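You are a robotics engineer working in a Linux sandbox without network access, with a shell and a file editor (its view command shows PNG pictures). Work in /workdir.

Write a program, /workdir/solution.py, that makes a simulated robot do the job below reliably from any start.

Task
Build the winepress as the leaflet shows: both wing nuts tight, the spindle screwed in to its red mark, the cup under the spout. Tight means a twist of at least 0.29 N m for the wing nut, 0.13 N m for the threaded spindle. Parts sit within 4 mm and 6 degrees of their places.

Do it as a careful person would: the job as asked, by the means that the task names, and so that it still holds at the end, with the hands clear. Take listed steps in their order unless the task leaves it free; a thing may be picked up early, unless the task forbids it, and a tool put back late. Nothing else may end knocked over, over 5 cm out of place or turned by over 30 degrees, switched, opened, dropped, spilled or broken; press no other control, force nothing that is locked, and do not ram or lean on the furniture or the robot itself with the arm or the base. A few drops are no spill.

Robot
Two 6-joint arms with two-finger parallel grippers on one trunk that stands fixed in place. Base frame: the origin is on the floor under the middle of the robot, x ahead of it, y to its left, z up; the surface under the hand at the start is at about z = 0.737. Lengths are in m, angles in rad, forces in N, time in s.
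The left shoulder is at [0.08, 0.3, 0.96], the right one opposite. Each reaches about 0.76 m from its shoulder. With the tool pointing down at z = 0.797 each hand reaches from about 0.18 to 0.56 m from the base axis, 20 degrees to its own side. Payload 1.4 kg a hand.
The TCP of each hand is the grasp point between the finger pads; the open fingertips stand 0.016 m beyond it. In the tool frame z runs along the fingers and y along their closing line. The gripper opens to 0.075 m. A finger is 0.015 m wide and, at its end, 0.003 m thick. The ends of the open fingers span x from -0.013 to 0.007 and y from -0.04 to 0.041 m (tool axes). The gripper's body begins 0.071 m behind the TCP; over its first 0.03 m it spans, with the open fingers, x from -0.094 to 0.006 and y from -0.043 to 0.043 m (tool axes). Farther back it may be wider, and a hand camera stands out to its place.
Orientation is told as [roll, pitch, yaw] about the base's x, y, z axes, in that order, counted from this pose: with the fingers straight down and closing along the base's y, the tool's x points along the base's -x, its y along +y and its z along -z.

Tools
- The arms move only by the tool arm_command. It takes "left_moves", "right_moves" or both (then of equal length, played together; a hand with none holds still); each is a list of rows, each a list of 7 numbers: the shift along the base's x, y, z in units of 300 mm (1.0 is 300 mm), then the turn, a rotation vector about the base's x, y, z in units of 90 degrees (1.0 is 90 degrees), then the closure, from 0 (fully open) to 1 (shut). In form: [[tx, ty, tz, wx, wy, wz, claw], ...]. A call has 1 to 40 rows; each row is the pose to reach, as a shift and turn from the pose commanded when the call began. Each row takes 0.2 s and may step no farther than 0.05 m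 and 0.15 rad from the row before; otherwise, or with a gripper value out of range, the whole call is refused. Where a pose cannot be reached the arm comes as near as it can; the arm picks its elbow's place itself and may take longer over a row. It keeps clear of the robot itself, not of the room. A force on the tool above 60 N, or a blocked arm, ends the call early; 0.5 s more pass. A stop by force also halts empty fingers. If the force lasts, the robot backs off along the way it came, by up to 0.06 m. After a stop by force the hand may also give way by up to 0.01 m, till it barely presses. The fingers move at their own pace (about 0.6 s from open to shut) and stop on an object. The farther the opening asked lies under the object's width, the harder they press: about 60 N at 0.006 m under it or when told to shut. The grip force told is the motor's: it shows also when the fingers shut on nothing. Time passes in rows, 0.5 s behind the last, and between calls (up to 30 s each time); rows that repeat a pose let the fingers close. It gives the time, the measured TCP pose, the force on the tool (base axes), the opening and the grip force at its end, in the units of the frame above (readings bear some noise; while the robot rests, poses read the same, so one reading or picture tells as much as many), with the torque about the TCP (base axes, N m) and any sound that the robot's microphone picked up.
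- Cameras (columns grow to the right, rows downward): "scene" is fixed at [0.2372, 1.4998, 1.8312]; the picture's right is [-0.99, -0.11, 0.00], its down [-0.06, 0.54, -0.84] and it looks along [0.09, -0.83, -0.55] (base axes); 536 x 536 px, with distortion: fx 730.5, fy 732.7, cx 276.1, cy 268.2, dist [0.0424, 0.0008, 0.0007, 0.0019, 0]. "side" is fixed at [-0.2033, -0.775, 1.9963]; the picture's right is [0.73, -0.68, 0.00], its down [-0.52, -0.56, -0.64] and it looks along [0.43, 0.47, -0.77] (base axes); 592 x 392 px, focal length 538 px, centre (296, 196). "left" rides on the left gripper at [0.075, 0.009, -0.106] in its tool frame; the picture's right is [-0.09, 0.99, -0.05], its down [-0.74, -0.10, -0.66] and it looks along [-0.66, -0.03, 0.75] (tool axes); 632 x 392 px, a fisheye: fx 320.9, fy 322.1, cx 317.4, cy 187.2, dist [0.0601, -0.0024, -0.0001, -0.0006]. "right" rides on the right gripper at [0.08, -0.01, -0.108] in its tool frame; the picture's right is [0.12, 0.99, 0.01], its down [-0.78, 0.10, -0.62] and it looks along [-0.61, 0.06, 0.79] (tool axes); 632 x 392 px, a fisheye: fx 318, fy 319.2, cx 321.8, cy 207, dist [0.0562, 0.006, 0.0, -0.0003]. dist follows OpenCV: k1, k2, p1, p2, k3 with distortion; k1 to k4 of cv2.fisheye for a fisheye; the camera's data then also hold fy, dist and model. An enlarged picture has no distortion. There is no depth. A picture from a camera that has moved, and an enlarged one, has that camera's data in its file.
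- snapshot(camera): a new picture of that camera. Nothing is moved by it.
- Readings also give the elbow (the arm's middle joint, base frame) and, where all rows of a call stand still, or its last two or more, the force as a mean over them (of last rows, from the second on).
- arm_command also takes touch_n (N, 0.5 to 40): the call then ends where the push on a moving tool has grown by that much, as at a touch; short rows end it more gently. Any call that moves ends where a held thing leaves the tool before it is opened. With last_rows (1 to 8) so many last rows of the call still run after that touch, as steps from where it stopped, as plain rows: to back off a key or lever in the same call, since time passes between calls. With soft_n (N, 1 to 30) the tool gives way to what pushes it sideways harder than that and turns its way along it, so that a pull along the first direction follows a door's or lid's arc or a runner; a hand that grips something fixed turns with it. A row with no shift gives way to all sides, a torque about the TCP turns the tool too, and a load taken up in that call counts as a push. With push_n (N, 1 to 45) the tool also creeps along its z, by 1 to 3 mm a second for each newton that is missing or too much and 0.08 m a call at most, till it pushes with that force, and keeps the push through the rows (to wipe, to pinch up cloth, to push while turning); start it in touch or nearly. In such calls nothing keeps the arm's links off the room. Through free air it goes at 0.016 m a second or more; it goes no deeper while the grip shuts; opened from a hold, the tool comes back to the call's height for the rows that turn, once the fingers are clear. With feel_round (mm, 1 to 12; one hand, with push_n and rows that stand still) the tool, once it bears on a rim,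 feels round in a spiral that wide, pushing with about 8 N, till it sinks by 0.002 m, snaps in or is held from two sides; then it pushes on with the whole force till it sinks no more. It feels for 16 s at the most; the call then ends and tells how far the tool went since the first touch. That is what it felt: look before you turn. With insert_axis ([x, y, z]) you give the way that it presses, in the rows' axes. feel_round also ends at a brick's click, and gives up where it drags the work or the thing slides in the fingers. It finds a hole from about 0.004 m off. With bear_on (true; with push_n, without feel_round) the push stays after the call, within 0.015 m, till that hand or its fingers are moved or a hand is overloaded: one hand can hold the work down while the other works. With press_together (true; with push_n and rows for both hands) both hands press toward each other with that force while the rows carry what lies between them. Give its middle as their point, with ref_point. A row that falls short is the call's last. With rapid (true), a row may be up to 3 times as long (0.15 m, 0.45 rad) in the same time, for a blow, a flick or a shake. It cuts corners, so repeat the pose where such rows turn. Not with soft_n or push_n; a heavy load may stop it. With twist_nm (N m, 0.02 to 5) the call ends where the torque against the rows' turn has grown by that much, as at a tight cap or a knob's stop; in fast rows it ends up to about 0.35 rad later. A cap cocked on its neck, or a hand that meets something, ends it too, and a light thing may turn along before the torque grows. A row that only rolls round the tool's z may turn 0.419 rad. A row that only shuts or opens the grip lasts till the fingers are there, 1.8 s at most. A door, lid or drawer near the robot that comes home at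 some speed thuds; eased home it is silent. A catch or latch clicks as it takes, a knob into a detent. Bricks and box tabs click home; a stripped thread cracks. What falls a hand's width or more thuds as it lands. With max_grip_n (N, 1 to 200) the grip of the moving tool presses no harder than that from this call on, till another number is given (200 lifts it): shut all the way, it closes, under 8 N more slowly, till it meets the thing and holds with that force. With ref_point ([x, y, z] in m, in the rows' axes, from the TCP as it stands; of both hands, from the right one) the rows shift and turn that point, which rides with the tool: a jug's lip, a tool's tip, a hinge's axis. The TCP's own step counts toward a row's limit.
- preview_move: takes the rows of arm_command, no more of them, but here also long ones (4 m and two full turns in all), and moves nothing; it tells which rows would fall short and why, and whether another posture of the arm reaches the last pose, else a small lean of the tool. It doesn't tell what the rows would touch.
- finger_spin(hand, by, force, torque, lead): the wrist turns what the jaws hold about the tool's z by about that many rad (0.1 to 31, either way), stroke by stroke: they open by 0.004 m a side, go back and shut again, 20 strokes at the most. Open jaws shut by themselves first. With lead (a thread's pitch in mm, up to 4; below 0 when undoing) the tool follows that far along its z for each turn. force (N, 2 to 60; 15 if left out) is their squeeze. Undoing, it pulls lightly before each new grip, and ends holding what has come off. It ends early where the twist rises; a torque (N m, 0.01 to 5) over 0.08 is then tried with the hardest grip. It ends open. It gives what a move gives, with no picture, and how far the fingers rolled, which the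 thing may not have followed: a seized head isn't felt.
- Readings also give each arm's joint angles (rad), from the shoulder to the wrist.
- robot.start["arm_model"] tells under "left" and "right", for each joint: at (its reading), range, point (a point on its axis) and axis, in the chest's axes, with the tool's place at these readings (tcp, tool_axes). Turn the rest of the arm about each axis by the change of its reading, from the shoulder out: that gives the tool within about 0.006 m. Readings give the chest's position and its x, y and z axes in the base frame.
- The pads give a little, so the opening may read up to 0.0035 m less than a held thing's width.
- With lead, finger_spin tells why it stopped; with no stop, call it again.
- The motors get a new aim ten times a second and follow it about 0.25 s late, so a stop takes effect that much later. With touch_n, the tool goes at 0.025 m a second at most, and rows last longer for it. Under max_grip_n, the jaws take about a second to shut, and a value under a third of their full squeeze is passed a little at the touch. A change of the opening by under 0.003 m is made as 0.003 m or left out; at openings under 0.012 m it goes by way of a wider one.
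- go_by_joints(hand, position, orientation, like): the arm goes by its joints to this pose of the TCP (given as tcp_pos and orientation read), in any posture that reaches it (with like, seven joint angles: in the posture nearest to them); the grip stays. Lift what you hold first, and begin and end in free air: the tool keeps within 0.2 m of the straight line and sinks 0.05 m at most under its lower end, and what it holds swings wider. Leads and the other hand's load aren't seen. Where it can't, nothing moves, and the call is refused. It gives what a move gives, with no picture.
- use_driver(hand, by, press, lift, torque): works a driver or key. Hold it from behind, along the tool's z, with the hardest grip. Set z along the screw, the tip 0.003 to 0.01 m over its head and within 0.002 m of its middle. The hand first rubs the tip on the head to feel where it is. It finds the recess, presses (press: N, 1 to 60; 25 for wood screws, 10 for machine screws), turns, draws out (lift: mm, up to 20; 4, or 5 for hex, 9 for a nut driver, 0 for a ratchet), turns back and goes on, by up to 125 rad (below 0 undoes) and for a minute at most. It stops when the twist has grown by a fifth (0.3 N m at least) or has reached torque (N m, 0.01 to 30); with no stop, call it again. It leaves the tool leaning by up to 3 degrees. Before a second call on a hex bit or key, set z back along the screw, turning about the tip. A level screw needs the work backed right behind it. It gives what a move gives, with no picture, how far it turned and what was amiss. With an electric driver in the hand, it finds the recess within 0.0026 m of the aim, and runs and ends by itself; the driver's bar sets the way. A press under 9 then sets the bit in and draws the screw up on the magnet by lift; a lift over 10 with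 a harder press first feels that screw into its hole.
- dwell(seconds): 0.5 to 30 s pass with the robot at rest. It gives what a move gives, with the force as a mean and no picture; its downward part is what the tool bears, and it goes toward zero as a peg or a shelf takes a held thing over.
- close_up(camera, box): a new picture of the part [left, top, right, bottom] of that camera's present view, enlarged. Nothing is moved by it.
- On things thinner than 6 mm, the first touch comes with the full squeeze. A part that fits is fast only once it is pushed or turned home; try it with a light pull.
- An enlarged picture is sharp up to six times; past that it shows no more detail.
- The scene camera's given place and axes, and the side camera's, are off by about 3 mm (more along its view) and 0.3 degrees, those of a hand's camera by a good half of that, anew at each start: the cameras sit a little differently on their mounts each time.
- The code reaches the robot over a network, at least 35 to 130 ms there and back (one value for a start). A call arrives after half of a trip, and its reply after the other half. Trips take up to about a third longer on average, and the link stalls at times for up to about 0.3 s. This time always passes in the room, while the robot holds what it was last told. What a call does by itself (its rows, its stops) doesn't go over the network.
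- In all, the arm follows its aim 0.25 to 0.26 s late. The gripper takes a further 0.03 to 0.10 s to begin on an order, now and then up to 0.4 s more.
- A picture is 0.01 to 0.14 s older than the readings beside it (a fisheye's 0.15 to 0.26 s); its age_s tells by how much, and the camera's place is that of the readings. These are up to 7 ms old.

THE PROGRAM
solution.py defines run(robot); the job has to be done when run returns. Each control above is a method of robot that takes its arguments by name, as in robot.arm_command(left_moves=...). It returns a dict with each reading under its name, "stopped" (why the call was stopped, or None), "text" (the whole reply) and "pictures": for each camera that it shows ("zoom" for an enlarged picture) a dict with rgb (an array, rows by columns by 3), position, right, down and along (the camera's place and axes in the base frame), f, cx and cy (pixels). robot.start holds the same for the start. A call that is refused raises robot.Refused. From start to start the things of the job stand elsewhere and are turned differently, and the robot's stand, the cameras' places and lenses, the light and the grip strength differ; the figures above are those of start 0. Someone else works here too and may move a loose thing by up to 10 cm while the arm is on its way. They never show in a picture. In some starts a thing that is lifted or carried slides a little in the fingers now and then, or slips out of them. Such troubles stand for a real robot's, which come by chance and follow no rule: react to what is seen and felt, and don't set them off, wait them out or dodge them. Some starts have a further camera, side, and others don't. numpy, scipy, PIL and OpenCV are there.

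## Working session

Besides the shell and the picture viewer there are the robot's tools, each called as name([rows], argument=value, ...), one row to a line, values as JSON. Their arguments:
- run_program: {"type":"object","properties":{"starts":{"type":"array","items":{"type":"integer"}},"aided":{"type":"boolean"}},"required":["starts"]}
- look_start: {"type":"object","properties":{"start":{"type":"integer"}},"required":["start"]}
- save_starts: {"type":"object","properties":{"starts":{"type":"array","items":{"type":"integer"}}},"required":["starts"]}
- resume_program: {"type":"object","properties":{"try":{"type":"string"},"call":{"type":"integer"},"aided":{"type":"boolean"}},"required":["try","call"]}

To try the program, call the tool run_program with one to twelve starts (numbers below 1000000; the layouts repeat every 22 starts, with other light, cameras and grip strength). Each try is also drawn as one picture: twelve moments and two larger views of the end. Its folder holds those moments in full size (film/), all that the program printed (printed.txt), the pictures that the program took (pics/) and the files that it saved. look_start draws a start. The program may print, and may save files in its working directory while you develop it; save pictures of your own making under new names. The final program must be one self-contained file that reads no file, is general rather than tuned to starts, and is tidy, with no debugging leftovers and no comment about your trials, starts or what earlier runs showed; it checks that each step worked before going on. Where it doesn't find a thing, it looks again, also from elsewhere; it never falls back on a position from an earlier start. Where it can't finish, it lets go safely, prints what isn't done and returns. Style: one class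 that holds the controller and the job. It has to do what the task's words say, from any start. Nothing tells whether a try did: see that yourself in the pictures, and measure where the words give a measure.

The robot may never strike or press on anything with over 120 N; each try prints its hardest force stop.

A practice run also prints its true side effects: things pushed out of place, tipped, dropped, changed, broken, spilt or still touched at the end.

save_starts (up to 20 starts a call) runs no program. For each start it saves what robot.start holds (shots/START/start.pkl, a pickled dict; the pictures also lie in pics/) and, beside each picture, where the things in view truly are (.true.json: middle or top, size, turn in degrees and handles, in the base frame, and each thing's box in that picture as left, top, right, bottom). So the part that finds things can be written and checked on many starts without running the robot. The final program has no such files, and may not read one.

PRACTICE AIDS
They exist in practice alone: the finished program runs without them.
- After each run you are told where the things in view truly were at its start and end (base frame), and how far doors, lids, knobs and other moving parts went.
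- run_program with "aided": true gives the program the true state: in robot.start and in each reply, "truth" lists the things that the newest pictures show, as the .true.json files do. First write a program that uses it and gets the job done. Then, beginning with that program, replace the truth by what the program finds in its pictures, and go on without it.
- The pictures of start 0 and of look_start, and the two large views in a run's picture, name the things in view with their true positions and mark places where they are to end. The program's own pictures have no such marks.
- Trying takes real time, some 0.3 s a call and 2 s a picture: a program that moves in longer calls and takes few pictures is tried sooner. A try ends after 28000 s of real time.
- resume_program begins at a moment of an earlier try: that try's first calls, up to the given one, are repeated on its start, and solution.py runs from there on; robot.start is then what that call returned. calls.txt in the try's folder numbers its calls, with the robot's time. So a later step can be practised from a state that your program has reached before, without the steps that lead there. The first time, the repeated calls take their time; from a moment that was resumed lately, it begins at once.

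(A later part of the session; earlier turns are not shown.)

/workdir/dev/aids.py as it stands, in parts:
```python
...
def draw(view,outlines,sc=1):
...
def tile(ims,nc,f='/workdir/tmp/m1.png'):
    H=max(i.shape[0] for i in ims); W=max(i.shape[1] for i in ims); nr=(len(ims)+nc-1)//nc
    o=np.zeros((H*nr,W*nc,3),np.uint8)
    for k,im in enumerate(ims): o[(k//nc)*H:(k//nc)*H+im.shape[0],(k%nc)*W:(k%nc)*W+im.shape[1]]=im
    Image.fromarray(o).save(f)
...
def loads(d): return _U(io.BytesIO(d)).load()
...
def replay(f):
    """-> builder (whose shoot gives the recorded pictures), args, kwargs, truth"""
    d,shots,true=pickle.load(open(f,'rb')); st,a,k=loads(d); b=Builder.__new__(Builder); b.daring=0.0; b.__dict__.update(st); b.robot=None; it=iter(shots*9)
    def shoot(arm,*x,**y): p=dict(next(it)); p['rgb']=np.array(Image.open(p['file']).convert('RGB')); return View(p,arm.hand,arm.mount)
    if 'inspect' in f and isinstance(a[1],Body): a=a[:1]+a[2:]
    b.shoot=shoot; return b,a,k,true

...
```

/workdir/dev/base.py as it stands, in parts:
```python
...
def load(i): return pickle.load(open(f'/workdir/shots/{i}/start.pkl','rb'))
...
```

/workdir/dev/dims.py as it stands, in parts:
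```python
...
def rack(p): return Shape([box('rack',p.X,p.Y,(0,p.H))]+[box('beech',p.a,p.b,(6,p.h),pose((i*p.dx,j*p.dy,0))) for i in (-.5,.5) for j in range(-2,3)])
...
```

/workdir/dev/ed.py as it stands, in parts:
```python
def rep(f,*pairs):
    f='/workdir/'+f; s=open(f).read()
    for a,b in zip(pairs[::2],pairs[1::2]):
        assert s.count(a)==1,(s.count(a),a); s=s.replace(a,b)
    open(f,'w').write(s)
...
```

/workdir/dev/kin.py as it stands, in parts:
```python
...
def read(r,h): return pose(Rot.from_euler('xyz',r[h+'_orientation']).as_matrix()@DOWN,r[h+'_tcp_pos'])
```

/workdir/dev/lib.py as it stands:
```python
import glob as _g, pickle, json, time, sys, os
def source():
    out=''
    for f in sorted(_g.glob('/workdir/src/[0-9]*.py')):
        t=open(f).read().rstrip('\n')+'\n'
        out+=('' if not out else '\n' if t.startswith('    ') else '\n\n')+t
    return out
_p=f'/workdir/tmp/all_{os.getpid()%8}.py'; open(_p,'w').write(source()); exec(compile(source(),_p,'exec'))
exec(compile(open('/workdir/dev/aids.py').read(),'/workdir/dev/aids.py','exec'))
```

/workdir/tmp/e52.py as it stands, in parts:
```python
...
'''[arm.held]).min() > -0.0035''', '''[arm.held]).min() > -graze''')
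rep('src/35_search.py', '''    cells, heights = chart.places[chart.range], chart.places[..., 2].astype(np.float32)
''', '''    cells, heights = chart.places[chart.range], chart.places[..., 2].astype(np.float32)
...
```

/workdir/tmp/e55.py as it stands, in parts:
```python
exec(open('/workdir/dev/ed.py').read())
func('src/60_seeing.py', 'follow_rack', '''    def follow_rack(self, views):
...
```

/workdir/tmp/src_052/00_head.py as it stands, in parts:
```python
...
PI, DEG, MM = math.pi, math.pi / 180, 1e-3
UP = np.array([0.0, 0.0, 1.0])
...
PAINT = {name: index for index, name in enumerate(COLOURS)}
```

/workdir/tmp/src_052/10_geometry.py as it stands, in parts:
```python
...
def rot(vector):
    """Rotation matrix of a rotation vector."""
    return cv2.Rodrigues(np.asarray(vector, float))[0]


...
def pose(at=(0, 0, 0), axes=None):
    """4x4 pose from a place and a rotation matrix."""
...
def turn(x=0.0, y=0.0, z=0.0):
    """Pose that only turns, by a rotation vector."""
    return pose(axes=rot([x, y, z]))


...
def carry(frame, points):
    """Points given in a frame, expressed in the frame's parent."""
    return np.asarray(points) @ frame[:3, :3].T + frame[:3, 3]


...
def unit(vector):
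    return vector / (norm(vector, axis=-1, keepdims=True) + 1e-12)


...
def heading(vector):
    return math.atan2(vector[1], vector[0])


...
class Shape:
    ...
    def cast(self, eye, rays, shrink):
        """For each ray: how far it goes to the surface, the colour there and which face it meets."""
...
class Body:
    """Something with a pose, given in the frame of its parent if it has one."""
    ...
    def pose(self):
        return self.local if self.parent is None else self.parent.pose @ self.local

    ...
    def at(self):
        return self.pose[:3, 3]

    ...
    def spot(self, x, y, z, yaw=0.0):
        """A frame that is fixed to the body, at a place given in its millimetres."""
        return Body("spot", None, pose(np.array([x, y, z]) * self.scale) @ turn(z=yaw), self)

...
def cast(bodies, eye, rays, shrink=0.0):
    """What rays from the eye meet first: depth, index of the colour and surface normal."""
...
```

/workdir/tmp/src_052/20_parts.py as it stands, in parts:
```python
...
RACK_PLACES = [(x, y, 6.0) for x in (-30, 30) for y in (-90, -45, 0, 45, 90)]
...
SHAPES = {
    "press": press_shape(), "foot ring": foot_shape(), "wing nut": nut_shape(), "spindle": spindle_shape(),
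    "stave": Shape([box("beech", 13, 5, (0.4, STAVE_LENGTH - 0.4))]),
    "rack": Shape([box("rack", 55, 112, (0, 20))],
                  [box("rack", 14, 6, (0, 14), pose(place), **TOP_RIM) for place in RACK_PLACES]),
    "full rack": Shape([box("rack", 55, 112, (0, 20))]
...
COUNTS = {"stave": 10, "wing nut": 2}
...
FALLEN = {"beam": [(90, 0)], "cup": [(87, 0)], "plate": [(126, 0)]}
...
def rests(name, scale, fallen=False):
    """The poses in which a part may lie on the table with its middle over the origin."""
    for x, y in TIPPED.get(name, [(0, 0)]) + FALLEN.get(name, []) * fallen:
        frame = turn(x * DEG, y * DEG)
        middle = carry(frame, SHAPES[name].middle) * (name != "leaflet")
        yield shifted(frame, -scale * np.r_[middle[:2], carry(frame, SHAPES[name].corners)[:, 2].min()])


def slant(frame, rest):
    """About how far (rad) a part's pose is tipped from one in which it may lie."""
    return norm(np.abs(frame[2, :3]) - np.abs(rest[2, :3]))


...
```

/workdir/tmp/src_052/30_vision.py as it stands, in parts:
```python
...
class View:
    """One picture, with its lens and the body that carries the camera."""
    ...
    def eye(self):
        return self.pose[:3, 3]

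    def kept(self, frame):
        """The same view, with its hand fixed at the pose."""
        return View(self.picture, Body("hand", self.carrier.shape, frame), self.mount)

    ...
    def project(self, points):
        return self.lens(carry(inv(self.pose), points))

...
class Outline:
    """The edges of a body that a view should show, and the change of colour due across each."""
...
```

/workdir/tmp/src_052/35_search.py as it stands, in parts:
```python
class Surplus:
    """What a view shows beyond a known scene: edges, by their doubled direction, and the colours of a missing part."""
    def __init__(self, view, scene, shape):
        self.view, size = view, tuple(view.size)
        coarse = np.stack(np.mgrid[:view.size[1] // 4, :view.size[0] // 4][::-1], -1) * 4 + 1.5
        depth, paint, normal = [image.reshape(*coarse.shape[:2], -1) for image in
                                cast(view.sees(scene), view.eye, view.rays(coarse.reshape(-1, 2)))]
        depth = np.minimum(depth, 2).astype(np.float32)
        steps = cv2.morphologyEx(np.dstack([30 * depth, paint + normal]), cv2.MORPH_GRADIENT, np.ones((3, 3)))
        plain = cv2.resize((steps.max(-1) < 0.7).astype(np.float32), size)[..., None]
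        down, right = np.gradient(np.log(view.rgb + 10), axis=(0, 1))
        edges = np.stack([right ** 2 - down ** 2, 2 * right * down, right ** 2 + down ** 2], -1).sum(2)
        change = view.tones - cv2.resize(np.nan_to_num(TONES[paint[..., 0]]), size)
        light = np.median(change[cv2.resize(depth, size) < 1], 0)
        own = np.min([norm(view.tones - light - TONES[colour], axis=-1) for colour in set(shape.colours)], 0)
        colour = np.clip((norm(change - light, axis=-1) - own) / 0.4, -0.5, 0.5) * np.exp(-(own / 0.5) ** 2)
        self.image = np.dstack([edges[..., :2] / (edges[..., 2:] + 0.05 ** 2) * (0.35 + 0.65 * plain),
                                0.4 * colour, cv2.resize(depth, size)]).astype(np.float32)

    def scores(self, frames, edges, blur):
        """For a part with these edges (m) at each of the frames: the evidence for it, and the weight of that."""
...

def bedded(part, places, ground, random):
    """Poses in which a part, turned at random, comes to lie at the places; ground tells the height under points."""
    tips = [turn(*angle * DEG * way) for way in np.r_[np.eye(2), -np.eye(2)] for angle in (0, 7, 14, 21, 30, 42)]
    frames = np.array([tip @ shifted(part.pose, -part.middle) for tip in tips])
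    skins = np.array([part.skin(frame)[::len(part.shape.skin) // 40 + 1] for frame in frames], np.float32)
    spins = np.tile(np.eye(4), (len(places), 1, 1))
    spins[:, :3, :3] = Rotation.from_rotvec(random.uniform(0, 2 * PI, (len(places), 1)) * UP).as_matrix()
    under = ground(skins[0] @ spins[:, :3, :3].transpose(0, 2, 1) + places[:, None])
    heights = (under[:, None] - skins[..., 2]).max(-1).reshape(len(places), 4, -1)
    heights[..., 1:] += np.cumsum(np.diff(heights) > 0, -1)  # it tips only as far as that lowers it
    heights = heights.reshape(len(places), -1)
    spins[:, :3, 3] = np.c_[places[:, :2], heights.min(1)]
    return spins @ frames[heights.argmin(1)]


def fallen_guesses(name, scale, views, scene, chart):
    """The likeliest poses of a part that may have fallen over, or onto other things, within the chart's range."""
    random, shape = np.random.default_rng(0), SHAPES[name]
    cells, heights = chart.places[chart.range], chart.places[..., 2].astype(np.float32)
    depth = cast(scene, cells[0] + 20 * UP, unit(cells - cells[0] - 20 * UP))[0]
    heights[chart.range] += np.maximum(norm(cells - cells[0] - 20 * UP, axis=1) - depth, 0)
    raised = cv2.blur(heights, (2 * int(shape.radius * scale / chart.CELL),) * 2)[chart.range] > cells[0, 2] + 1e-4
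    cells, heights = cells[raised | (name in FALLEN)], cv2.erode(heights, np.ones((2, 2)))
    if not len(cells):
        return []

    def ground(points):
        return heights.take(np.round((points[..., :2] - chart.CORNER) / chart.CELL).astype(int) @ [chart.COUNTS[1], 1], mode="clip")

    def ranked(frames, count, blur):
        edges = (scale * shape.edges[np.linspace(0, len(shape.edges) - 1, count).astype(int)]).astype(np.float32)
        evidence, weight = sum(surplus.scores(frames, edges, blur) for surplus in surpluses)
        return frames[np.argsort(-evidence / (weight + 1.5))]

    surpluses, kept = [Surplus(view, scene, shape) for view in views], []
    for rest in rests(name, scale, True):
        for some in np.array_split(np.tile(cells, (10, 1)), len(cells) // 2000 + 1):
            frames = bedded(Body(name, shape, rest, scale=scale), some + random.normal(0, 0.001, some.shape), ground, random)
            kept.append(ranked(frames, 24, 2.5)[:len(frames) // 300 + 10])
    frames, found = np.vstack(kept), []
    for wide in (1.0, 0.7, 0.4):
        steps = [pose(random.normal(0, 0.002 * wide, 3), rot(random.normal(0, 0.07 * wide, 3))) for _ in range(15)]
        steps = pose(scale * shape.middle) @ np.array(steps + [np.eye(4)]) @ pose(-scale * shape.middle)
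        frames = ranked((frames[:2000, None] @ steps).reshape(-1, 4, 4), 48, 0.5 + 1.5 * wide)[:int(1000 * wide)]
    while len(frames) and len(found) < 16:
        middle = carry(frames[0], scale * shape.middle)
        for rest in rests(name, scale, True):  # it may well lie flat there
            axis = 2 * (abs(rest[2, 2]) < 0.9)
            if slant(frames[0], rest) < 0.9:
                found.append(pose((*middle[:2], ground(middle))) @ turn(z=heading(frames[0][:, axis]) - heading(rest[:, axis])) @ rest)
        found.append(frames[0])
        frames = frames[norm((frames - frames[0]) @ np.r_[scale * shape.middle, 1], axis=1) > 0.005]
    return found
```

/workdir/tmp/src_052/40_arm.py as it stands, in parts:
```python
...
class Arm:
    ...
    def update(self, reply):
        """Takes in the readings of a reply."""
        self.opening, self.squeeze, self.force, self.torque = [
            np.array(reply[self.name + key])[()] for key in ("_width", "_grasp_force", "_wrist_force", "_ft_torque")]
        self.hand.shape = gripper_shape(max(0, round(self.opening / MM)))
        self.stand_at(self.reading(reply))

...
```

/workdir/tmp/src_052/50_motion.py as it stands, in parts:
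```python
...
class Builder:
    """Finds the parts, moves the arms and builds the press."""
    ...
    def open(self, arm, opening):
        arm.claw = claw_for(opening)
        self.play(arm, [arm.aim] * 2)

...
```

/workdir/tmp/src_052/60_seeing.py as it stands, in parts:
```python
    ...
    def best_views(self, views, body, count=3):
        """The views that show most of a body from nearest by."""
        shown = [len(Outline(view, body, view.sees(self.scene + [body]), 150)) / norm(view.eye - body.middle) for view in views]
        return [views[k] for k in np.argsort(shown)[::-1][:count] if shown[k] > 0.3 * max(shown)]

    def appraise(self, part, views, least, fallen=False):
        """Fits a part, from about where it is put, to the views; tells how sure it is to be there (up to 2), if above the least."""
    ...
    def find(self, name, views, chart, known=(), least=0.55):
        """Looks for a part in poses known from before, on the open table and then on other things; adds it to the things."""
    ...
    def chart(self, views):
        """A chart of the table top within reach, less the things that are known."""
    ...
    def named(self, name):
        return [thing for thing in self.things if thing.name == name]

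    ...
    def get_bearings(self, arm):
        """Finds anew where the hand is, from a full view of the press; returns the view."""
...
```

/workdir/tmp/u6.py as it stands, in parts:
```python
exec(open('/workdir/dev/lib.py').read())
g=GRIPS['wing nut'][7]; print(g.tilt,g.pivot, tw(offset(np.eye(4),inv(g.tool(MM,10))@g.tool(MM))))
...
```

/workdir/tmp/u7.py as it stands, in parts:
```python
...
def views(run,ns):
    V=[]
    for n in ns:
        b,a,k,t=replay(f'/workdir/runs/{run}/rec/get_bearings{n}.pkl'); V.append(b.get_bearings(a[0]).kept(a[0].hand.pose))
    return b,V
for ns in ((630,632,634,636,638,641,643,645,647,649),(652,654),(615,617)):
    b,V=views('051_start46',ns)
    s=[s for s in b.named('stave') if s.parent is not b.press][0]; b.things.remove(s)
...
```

View /workdir/tmp/a.jpg

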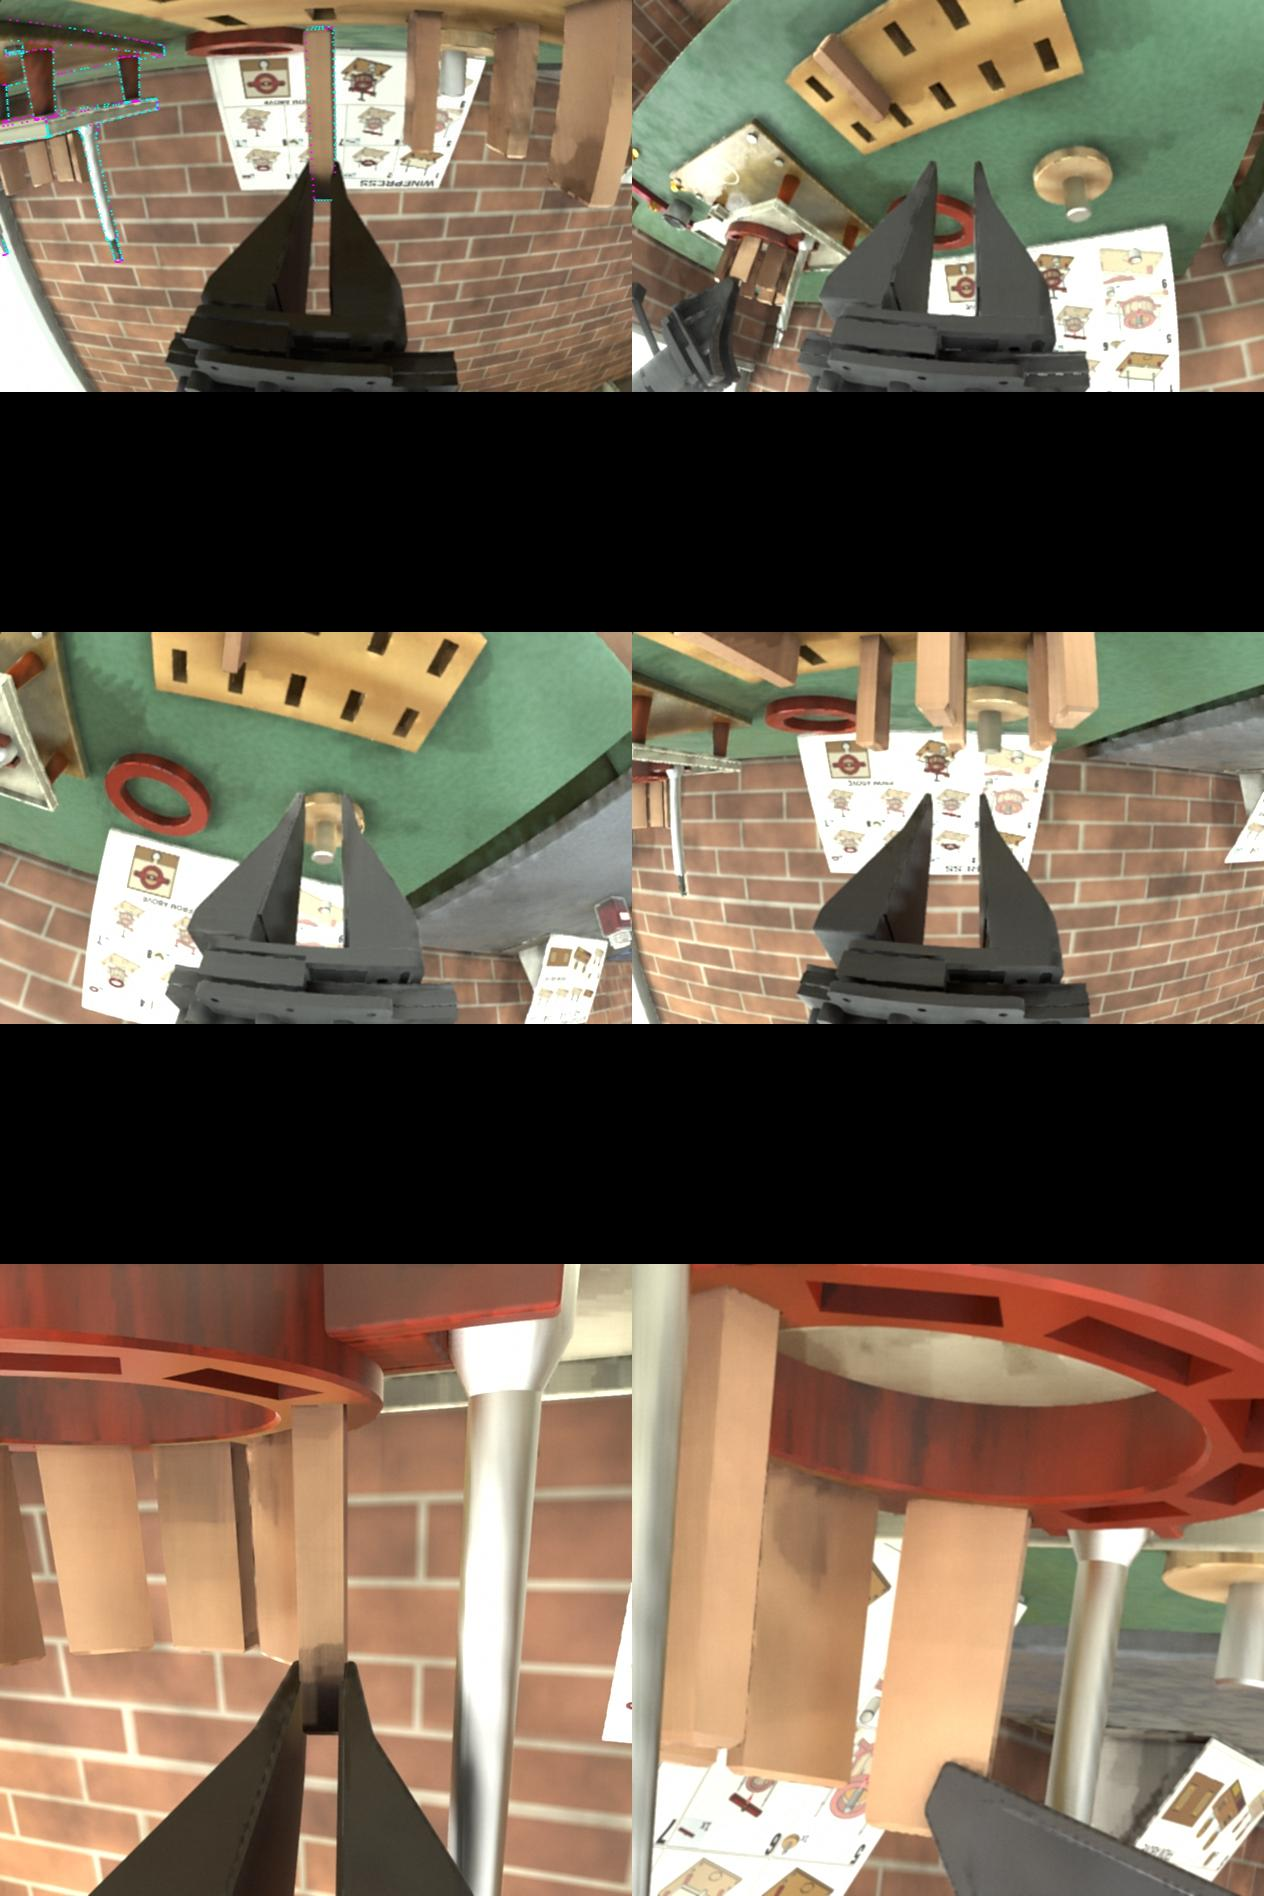

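```bash
cd /workdir
cat > tmp/u8.py <<'E'
exec(open('/workdir/dev/lib.py').read())
os.chdir('/workdir/tmp')
def views(run,lo,hi):
    V=[]
    for n in range(lo,hi+1):
        f=f'/workdir/runs/{run}/rec/get_bearings{n}.pkl'
        if os.path.exists(f): b,a,k,t=replay(f); V.append(b.get_bearings(a[0]).kept(a[0].hand.pose))
    return b,V
ims=[]
for lo,hi in ((881,906),(1013,1038)):
    b,V=views('052_start80',lo,hi); print(len(V))
    for s in [s for s in b.named('stave') if s.parent is not b.press]: b.things.remove(s)
    b.things=[t for t in b.things if t.name not in ('wing nut','spindle','cup')]
    R=list(rests('stave',b.scale))[1]
    f=pose([.416,.185,b.table.at[2]+20*b.scale])@turn(z=4*DEG-heading(R[:3,2]))@R
    for fallen in (False,True):
        p=Body('stave',s.shape,f,scale=b.scale); print(fallen,round(b.appraise(p,V,0.5,fallen),2),np.round(b.detail,2),p.middle*1e3,p.pose[2])
    for v in b.best_views(V,p):
        u=v.project(p.middle).astype(int); im=np.pad(draw(v,[Outline(v,p,b.scene+[p])],3),((150,150),(150,150),(0,0))); ims.append(im[u[1]*3:u[1]*3+300,u[0]*3:u[0]*3+300])
    ch=b.chart(V)
    t0=time.time(); G=fallen_guesses('stave',b.scale,V,b.scene,ch); print(time.time()-t0)
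    for g in G:
        p=Body('stave',s.shape,g,scale=b.scale); m=p.middle*1e3; u=p.pose[2,:3]; print('  ',m.round(),u.round(1),round(b.appraise(p,V,0.5,True),2),np.round(b.detail,2))
tile(ims,3)
E
python3 tmp/u8.py
```

```text
10
False 1.21 [0.65 0.57 1.  ] [416.28 186.48 768.38] [-1.    0.   -0.    0.77]
True 1.21 [0.65 0.57 1.  ] [416.4  186.45 768.22] [-1.    0.    0.    0.77]
17.8232581615448
   [ 341. -370.  749.] [-1.  0.  0.] 0.19 [0.06 0.13 1.  ]
   [ 341. -370.  772.] [0. 0. 1.] 0.35 [0.2  0.15 1.  ]
   [ 341. -370.  770.] [-0.7 -0.2  0.7] 0.3 [0.24 0.15 0.99]
   [ 318. -372.  749.] [-1.  0.  0.] 0.99 [0.61 0.38 1.  ]
   [ 318. -372.  772.] [0. 0. 1.] 0.38 [0.23 0.15 1.  ]
   [ 318. -372.  773.] [-0.7  0.1  0.7] 0.42 [0.24 0.28 1.  ]
   [ 350. -372.  749.] [-1.  0.  0.] 0.27 [0.13 0.14 1.  ]
   [ 350. -372.  772.] [0. 0. 1.] 0.35 [0.2  0.15 1.  ]
   [ 350. -372.  769.] [-0.7 -0.2  0.7] 0.34 [0.27 0.17 0.97]
   [ 311. -372.  749.] [-1.  0.  0.] 0.79 [0.46 0.34 0.99]
   [ 311. -372.  775.] [0.8 0.1 0.6] 0.33 [0.25 0.18 1.  ]
   [ 340. -366.  749.] [-1.  0.  0.] 0.18 [0.03 0.15 0.98]
   [ 340. -366.  772.] [0. 0. 1.] 0.24 [0.1  0.14 1.  ]
   [ 340. -366.  773.] [-0.7 -0.1  0.7] 0.29 [0.24 0.15 1.  ]
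   [ 406. -380.  749.] [-1.  0.  0.] 0.35 [0.19 0.16 1.  ]
   [ 406. -380.  764.] [-0.9  0.  -0.4] 0.3 [0.19 0.21 1.  ]
10
False 1.19 [0.58 0.61 1.  ] [417.23 185.99 768.33] [-1.    0.   -0.    0.77]
True 1.19 [0.58 0.61 1.  ] [417.29 186.   768.2 ] [-1.    0.    0.    0.77]
18.29239797592163
   [381. -68. 749.] [-1.  0.  0.] 0.27 [0.09 0.18 1.  ]
   [381. -68. 745.] [-0.8 -0.5 -0.1] 0.62 [0.44 0.35 0.72]
   [ 316. -365.  772.] [0. 0. 1.] 0.32 [0.19 0.13 0.99]
   [ 316. -365.  767.] [-0.6 -0.2  0.8] 0.49 [0.4  0.19 0.96]
   [382. -76. 749.] [-1.  0.  0.] 0.48 [0.22 0.27 0.94]
   [382. -76. 745.] [-0.8 -0.5 -0.1] 0.61 [0.41 0.35 0.73]
   [386. -21. 749.] [-1.  0.  0.] 0.36 [0.09 0.27 0.99]
   [386. -21. 745.] [-0.8 -0.5 -0.1] 0.57 [0.37 0.34 0.74]
   [896. 410. 741.] [0. 1. 0.] 0.13 [0.   0.26 0.3 ]
   [896. 410. 772.] [0. 0. 1.] 0.0 [0.   0.26 0.3 ]
   [896. 410. 915.] [-0.1  0.8 -0.6] 0.56 [0.15 0.51 0.91]
   [894. 422. 749.] [-1.  0.  0.] 0.14 [0.01 0.14 0.75]
   [894. 422. 772.] [0. 0. 1.] 0.39 [0.44 0.21 0.4 ]
   [894. 422. 917.] [0.7 0.1 0.7] 0.49 [0.   0.59 1.01]
   [900. 410. 888.] [0. 1. 0.] 0.55 [0.14 0.42 0.77]
   [900. 410. 928.] [-0.   0.9 -0.5] 0.42 [0.05 0.47 1.  ]
```

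View /workdir/tmp/m1.png

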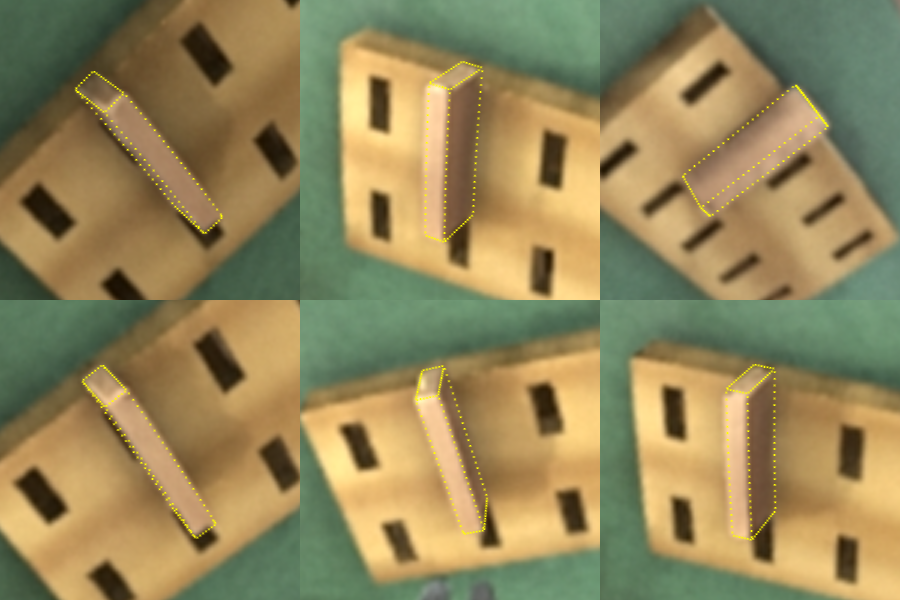

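```bash
cd /workdir; cat tmp/t8.py | cut -c1-250; ls runs/042_*/drop*.pkl | tr '\n' ' '; cat > tmp/u9.py <<'E'
exec(open('/workdir/tmp/u8.py').read().split('ims=[]')[0])
for lo,hi in ((881,906),(1013,1038)):
    b,V=views('052_start80',lo,hi)
    for s in [s for s in b.named('stave') if s.parent is not b.press]: b.things.remove(s)
    R=list(rests('stave',b.scale))[1]
    p=Body('stave',s.shape,pose([.416,.185,b.table.at[2]+20*b.scale])@turn(z=4*DEG-heading(R[:3,2]))@R,scale=b.scale); b.appraise(p,V,0.5,True)
    print([(t.name,(t.middle*1e3).round().tolist()) for t in b.things if t.name in('beam','block','leaflet')])
    S=[Surplus(v,b.scene,p.shape) for v in V]; G=fallen_guesses('stave',b.scale,V,b.scene,b.chart(V))
    F=np.array([p.pose]+G)
    for c,bl in ((24,2.5),(48,1.1)):
        e=(b.scale*p.shape.edges[np.linspace(0,len(p.shape.edges)-1,c).astype(int)]).astype(np.float32)
        ev,w=sum(x.scores(F,e,bl) for x in S); print((ev/(w+1.5)),w.round(1),sep='\n')
    print([(carry(f,p.shape.middle*b.scale)*1e3).round().astype(int).tolist() for f in F[::2]])
k=[V.index(v) for v in b.best_views(V,p)][:1]+[V.index(v) for v in b.best_views(V,b.named('beam')[0])][:1]
tile([im for i in k for im in (V[i].picture['rgb'],np.dstack([np.clip(norm(S[i].image[...,:2],axis=-1)*255,0,255)]+[np.clip(S[i].image[...,2]*s*1200,0,255) for s in (1,-1)]).astype(np.uint8))],2)
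E
python3 tmp/u9.py
```

```text
exec(open('/workdir/dev/lib.py').read())
ims=[]
for f in sys.argv[1:]:
    d,at,V,true=pickle.load(open(f'runs/042_start{f}.pkl','rb')); b=Builder.__new__(Builder); b.__dict__.update(loads(d)); b.robot=None; b.surveys=2; b.misses=[]
    V=[View(p,Body('hand',b.arms[0].hand.shape,h),m) for p,h,m in V]; N=[]; Builder.note=lambda s,*a,**k: N.append(a)
    T=np.array([t['centre'] for t in true if 'stave' in t['name']]); rack=b.named('rack')[0]; fs=[]
    while len(b.named('stave'))<10:
        ch=b.chart(V); ch.range&=norm(ch.places-at,axis=-1)<0.25
        p=b.find('stave',V,ch,[rack.spot(*x).pose for x in RACK_PLACES],0.8)
        if not p: break
        e=norm(T-p.middle,axis=1).min(); fs.append(('X' if e>.012 else '')+f'{N[-1][1]}')
        if e>.012:
            b.things.remove(p); W=b.best_views(V,p); b.things.append(p)
            for v in V:
                o=Outline(v,p,v.sees(b.scene),90); c=v.project(p.middle); s=64/(v.focal[0]*.075/norm(v.eye-p.middle))
                im=cv2.warpAffine(v.picture['rgb'],np.array([[s,0,64-s*c[0]],[0,s,64-s*c[1]]]),(128,128),flags=cv2.INTER_CUBIC)
                for u in ((o.pixels-c)*s+64).round().astype(int):
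                    if 0<=u.min() and u.max()<128: im[u[1],u[0]]=(0,0,255) if v in W else (255,0,0)
                ims.append(im)
    print(f,*fs)
if ims: tile(ims,9,f'tmp/e{len(sys.argv[1])}.png')
runs/042_start0/drop1.pkl runs/042_start0/drop7.pkl runs/042_start13/drop1.pkl runs/042_start13/drop2.pkl runs/042_start13/drop5.pkl runs/042_start13/drop7.pkl runs/042_start2/drop5.pkl runs/042_start2/drop6.pkl runs/042_start2/drop7.pkl runs/042_start7/drop0.pkl runs/042_start7/drop2.pkl runs/042_start7/drop5.pkl runs/042_start7/drop6.pkl runs/042_start7/drop7.pkl [('leaflet', [887.0, 191.0, 866.0]), ('beam', [382.0, -403.0, 748.0]), ('block', [315.0, -512.0, 754.0])]
[0.1  0.08 0.06 0.1  0.08 0.06 0.1  0.06 0.05 0.08 0.1  0.05 0.09 0.06 0.05 0.1  0.08 0.06 0.1 ]
[2.8 1.2 2.2 2.1 1.2 2.2 2.1 1.2 2.1 1.3 1.9 2.2 2.2 1.2 2.1 2.  1.3 2.2 2. ]
[0.16 0.1  0.07 0.13 0.1  0.07 0.12 0.07 0.05 0.12 0.12 0.07 0.12 0.06 0.06 0.12 0.09 0.08 0.11]
[2.7 1.3 2.2 2.1 1.3 2.2 2.1 1.2 2.1 1.3 1.9 2.2 2.2 1.2 2.1 2.  1.3 2.2 2. ]
[[416, 186, 768], [339, -371, 772], [338, -371, 749], [338, -371, 773], [331, -376, 772], [347, -371, 749], [347, -371, 769], [337, -375, 772], [332, -369, 749], [332, -369, 770]]
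[('leaflet', [887.0, 191.0, 866.0]), ('beam', [381.0, -402.0, 748.0]), ('block', [314.0, -512.0, 754.0])]
[ 0.1   0.09  0.05  0.09  0.    0.09  0.    0.09  0.01  0.03  0.09 -0.    0.09  0.05  0.08 -0.   -0.01  0.08]
[3.  2.3 2.4 2.5 0.1 0.6 0.2 0.6 3.3 3.4 2.5 0.2 0.6 2.  2.9 0.2 0.2 0.6]
[ 0.16  0.1   0.06  0.12 -0.01  0.12  0.    0.12  0.02  0.03  0.12 -0.    0.12  0.09  0.12 -0.   -0.01  0.11]
[3.  2.3 2.4 2.5 0.1 0.6 0.1 0.6 3.3 3.5 2.5 0.1 0.6 2.2 2.8 0.1 0.2 0.6]
[[417, 186, 768], [350, -372, 772], [898, 411, 741], [905, 411, 741], [436, -32, 752], [436, -32, 748], [901, 411, 921], [415, 187, 762], [893, 410, 772]]
```

View /workdir/tmp/m1.png

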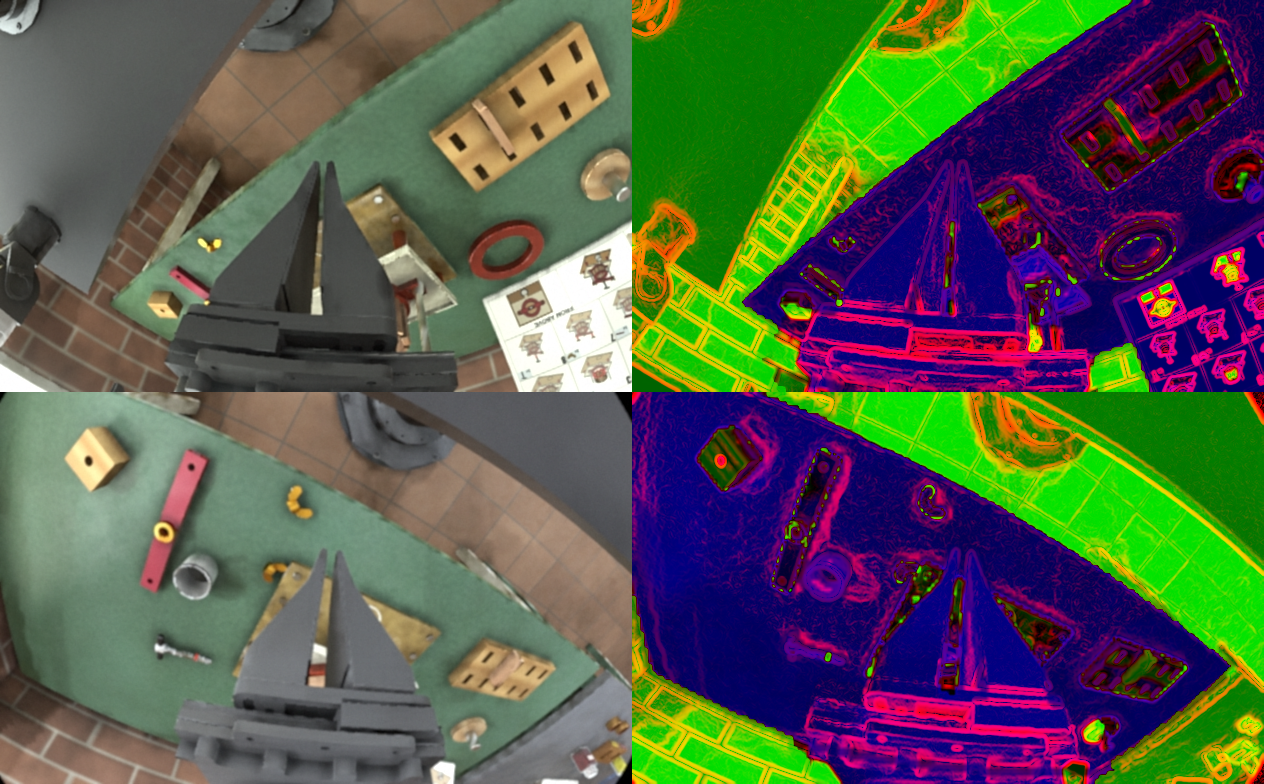

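```bash
cd /workdir; cat > tmp/bench.py <<'E'
exec(open('/workdir/tmp/u8.py').read().split('ims=[]')[0])
N=[]; Builder.note=lambda s,*a,**k: N.append(a)
def cases():
    for run,T,rs in (('052_start80',[.416,.186,.768],((881,906),(911,935),(944,968),(977,1003),(1013,1038))),('051_start46',[.481,.02,.75],((625,650),(655,680)))):
        for r in rs: yield f'{run}{r}',lambda: (*views(run,*r),np.array([T]))
    for f in sorted(_g.glob('/workdir/runs/042_*/drop*.pkl')):
        def g():
            d,at,V,true=pickle.load(open(f,'rb')); b=Builder.__new__(Builder); b.__dict__.update(loads(d)); b.robot=None; b.surveys=2
            return b,[View(p,Body('hand',b.arms[0].hand.shape,h),m) for p,h,m in V],np.array([t['centre'] for t in true if 'stave' in t['name']])
        yield f[18:],g
for i,(name,g) in enumerate(cases()):
    if i%2!=int(sys.argv[1]): continue
    b,V,T=g(); b.misses=[]; b.things=[t for t in b.things if t.name!='stave' or t.parent is b.press]; fs=[]; t0=time.time(); rack=b.named('rack')[0]; ch=b.chart(V)
    while len(b.named('stave'))<10:
        p=b.find('stave',V,ch,[rack.spot(*x).pose for x in RACK_PLACES],0.75)
        if not p: fs.append('none'); break
        e=norm(T-p.middle,axis=1).min(); fs.append(('X' if e>.012 else '')+f'{N[-1][1]}/{N[-1][2]}')
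    print(name,len(V),len(fs),*fs[-1:],*[f for f in fs[:-1] if 'X' in f],f'{time.time()-t0:.0f}s',flush=True)
E
cat > tmp/e.py <<'E'
exec(open('/workdir/dev/ed.py').read())
t=open('/workdir/src/35_search.py').read()
t=t[:t.index('def fallen_guesses')]+'''def fallen_guesses(name, scale, views, scene, chart):
    """The likeliest poses of a part that may have fallen over, or onto other things, within the chart's range."""
    random, shape, flats = np.random.default_rng(0), SHAPES[name], list(rests(name, scale, True))
    cells, heights, middle = chart.places[chart.range], chart.places[..., 2].astype(np.float32), np.r_[scale * shape.middle, 1]
    depth = cast(scene, cells[0] + 20 * UP, unit(cells - cells[0] - 20 * UP))[0]
    heights[chart.range] += np.maximum(norm(cells - cells[0] - 20 * UP, axis=1) - depth, 0)
    raised = cv2.blur(heights, (2 * int(shape.radius * scale / chart.CELL),) * 2)[chart.range] > cells[0, 2] + 1e-4
    cells, heights = cells[raised | (name in FALLEN)], cv2.erode(cv2.dilate(heights, np.ones((5, 5))), np.ones((6, 6)))
    if not len(cells):
        return []

    def ground(points):
        return heights.take(np.round((points[..., :2] - chart.CORNER) / chart.CELL).astype(int) @ [chart.COUNTS[1], 1], mode="clip")

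    def ranked(frames, count, blur, most):
        """The frames, the likeliest first, but only so many from each small square of the table."""
        edges = (scale * shape.edges[np.linspace(0, len(shape.edges) - 1, count).astype(int)]).astype(np.float32)
        evidence, weight = sum(surplus.scores(frames, edges, blur) for surplus in surpluses)
        frames = frames[np.argsort(-evidence / (weight + 1.5))]
        squares = np.round((frames @ middle)[:, :2] / 0.05) @ [100, 1]
        order = np.argsort(squares, kind="stable")
        return frames[np.sort(order[np.arange(len(order)) - np.searchsorted(squares[order], squares[order]) < most])]

    surpluses, kept, found = [Surplus(view, scene, shape) for view in views], [], []
    for rest, some in itertools.product(flats, np.array_split(np.tile(cells, (10, 1)), len(cells) // 2000 + 1)):
        some = some + random.normal(0, 0.001, some.shape)
        level = spun(np.c_[some[:, :2], ground(some)], random) @ rest
        kept.append(ranked(np.r_[level, bedded(Body(name, shape, rest, scale=scale), some, ground, random)], 24, 2.5, 20)[:1000])
    frames = ranked(np.vstack(kept), 48, 2.0, 60)
    for wide in (1.0, 0.7, 0.4):
        steps = [pose(random.normal(0, 0.002 * wide, 3), rot(random.normal(0, 0.07 * wide, 3))) for _ in range(15)]
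        steps = pose(middle[:3]) @ np.array(steps + [np.eye(4)]) @ pose(-middle[:3])
        frames = ranked((frames[:int(2000 * wide ** 2), None] @ steps).reshape(-1, 4, 4), 48, 0.5 + 1.5 * wide, 40 * wide - 15.5)
    for frame in frames[:10]:  # it may well lie flat there instead
        place = (frame @ middle)[:2]
        for rest in flats:
            axis = 2 * (abs(rest[2, 2]) < 0.9)
            if slant(frame, rest) < 0.9:
                found.append(pose((*place, ground(place))) @ turn(z=heading(frame[:, axis]) - heading(rest[:, axis])) @ rest)
    return found + list(frames[:10])
'''
open('/workdir/src/35_search.py','w').write(t)
rep('src/35_search.py','''def bedded(part''','''def spun(places, random):
    """Level frames at the places, turned at random."""
    frames = np.tile(np.eye(4), (len(places), 1, 1))
    frames[:, :3, :3] = Rotation.from_rotvec(random.uniform(0, 2 * PI, (len(places), 1)) * UP).as_matrix()
    frames[:, :3, 3] = places
    return frames


def bedded(part''','''    spins = np.tile(np.eye(4), (len(places), 1, 1))
    spins[:, :3, :3] = Rotation.from_rotvec(random.uniform(0, 2 * PI, (len(places), 1)) * UP).as_matrix()
''','''    spins = spun(places, random)
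''','''    spins[:, :3, 3] = np.c_[places[:, :2], heights.min(1)]
''','''    spins[:, 2, 3] = heights.min(1)
''','''        plain = cv2.resize((steps.max(-1) < 0.7).astype(np.float32), size)[..., None]
''','''        even = (paint[..., 0] != PAINT["unknown"]) & (paint[..., 0] != PAINT["paper"])
        even, plain = [cv2.resize(np.float32(mask), size) for mask in (even, even & (steps.max(-1) < 0.7))]
''','''(0.35 + 0.65 * plain),
                                0.4 * colour,''','''(0.35 + 0.65 * plain[..., None]),
                                0.4 * colour * even,''')
E
python3 tmp/e.py; timeout 570 bash tmp/both.sh tmp/bench.py 0 1
```

```text
Traceback (most recent call last):
 File "/workdir/tmp/bench.py", line 15, in <module>
 p=b.find('stave',V,ch,[rack.spot(*x).pose for x in RACK_PLACES],0.75)
 File "/workdir/tmp/all_5.py", line 1536, in find
 guesses, least = fallen_guesses(name, scale, views, self.scene, chart) if may_have else [], 0.78
 ~~~~~~~~~~~~~~^^^^^^^^^^^^^^^^^^^^^^^^^^^^^^^^^^^^^^^
 File "/workdir/tmp/all_5.py", line 892, in fallen_guesses
 kept.append(ranked(np.r_[level, bedded(Body(name, shape, rest, scale=scale), some, ground, random)], 24, 2.5, 20)[:1000])
 ~~~~~~^^^^^^^^^^^^^^^^^^^^^^^^^^^^^^^^^^^^^^^^^^^^^^^^^^^^^^^^^^^^^^^^^^^^^^^^^^^^^^^^^^^^^^^^^^^^^^^
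 File "/workdir/tmp/all_5.py", line 882, in ranked
 evidence, weight = sum(surplus.scores(frames, edges, blur) for surplus in surpluses)
 ~~~^^^^^^^^^^^^^^^^^^^^^^^^^^^^^^^^^^^^^^^^^^^^^^^^^^^^^^^^^^^^^^
 File "/workdir/tmp/all_5.py", line 882, in <genexpr>
 evidence, weight = sum(surplus.scores(frames, edges, blur) for surplus in surpluses)
 ~~~~~~~~~~~~~~^^^^^^^^^^^^^^^^^^^^^
 File "/workdir/tmp/all_5.py", line 836, in scores
 cosine, sine, colour, depth = np.moveaxis(self.view.sample(pixels, image), -1, 0)
 ~~~~~~~~~~~~~~~~^^^^^^^^^^^^^^^
 File "/workdir/tmp/all_5.py", line 501, in sample
 return cv2.remap(self.rgb if image is None else image, grid, None, cv2.INTER_LINEAR,
 ~~~~~~~~~^^^^^^^^^^^^^^^^^^^^^^^^^^^^^^^^^^^^^^^^^^^^^^^^^^^^^^^^^^^^^^^^^^^^
cv2.error: OpenCV(4.12.0) /io/opencv/modules/imgproc/src/imgwarp.cpp:1713: error: (-215:Assertion failed) dst.cols < SHRT_MAX && dst.rows < SHRT_MAX && src.cols < SHRT_MAX && src.rows < SHRT_MAX in function 'remap'

Traceback (most recent call last):
 File "/workdir/tmp/bench.py", line 15, in <module>
 p=b.find('stave',V,ch,[rack.spot(*x).pose for x in RACK_PLACES],0.75)
 File "/workdir/tmp/all_6.py", line 1536, in find
 guesses, least = fallen_guesses(name, scale, views, self.scene, chart) if may_have else [], 0.78
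 ~~~~~~~~~~~~~~^^^^^^^^^^^^^^^^^^^^^^^^^^^^^^^^^^^^^^^
 File "/workdir/tmp/all_6.py", line 892, in fallen_guesses
 kept.append(ranked(np.r_[level, bedded(Body(name, shape, rest, scale=scale), some, ground, random)], 24, 2.5, 20)[:1000])
 ~~~~~~^^^^^^^^^^^^^^^^^^^^^^^^^^^^^^^^^^^^^^^^^^^^^^^^^^^^^^^^^^^^^^^^^^^^^^^^^^^^^^^^^^^^^^^^^^^^^^^
 File "/workdir/tmp/all_6.py", line 882, in ranked
 evidence, weight = sum(surplus.scores(frames, edges, blur) for surplus in surpluses)
 ~~~^^^^^^^^^^^^^^^^^^^^^^^^^^^^^^^^^^^^^^^^^^^^^^^^^^^^^^^^^^^^^^
 File "/workdir/tmp/all_6.py", line 882, in <genexpr>
 evidence, weight = sum(surplus.scores(frames, edges, blur) for surplus in surpluses)
 ~~~~~~~~~~~~~~^^^^^^^^^^^^^^^^^^^^^
 File "/workdir/tmp/all_6.py", line 836, in scores
 cosine, sine, colour, depth = np.moveaxis(self.view.sample(pixels, image), -1, 0)
 ~~~~~~~~~~~~~~~~^^^^^^^^^^^^^^^
 File "/workdir/tmp/all_6.py", line 501, in sample
 return cv2.remap(self.rgb if image is None else image, grid, None, cv2.INTER_LINEAR,
 ~~~~~~~~~^^^^^^^^^^^^^^^^^^^^^^^^^^^^^^^^^^^^^^^^^^^^^^^^^^^^^^^^^^^^^^^^^^^^
cv2.error: OpenCV(4.12.0) /io/opencv/modules/imgproc/src/imgwarp.cpp:1713: error: (-215:Assertion failed) dst.cols < SHRT_MAX && dst.rows < SHRT_MAX && src.cols < SHRT_MAX && src.rows < SHRT_MAX in function 'remap'
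```

```bash
cd /workdir; cat > tmp/e.py <<'E'
exec(open('/workdir/dev/ed.py').read())
rep('src/35_search.py','''        evidence, weight = sum(surplus.scores(frames, edges, blur) for surplus in surpluses)
''','''        evidence, weight = np.hstack([sum(surplus.scores(batch, edges, blur) for surplus in surpluses)
                                      for batch in np.array_split(frames, len(frames) // 15000 + 1)])
''')
E
python3 tmp/e.py; timeout 570 bash tmp/both.sh tmp/bench.py 0 1 | cut -c1-150 | head -30
```

```text
(no output)
```

```bash
cd /workdir; cat tmp/o1.txt tmp/o2.txt | cut -c1-150; pgrep -f bench.py
```

```text
052_start80(881, 906) 10 1 1.19/0.57 46s
052_start80(944, 968) 10 1 1.12/0.86 46s
052_start80(1013, 1038) 10 1 1.19/0.67 49s
051_start46(655, 680) 10 1 1.03/0.88 73s
start0/drop7.pkl 3 7 none X0.88/0.81 99s
start13/drop2.pkl 3 10 none 65s
start13/drop7.pkl 3 8 none 66s
052_start80(911, 935) 10 1 1.14/0.87 46s
052_start80(977, 1003) 10 1 1.23/0.91 47s
051_start46(625, 650) 10 1 1.04/0.88 74s
start0/drop1.pkl 3 10 X0.9/0.69 X0.91/0.75 X0.85/0.77 151s
start13/drop1.pkl 3 10 X0.8/0.72 X0.89/0.8 78s
start13/drop5.pkl 3 8 none 68s
```

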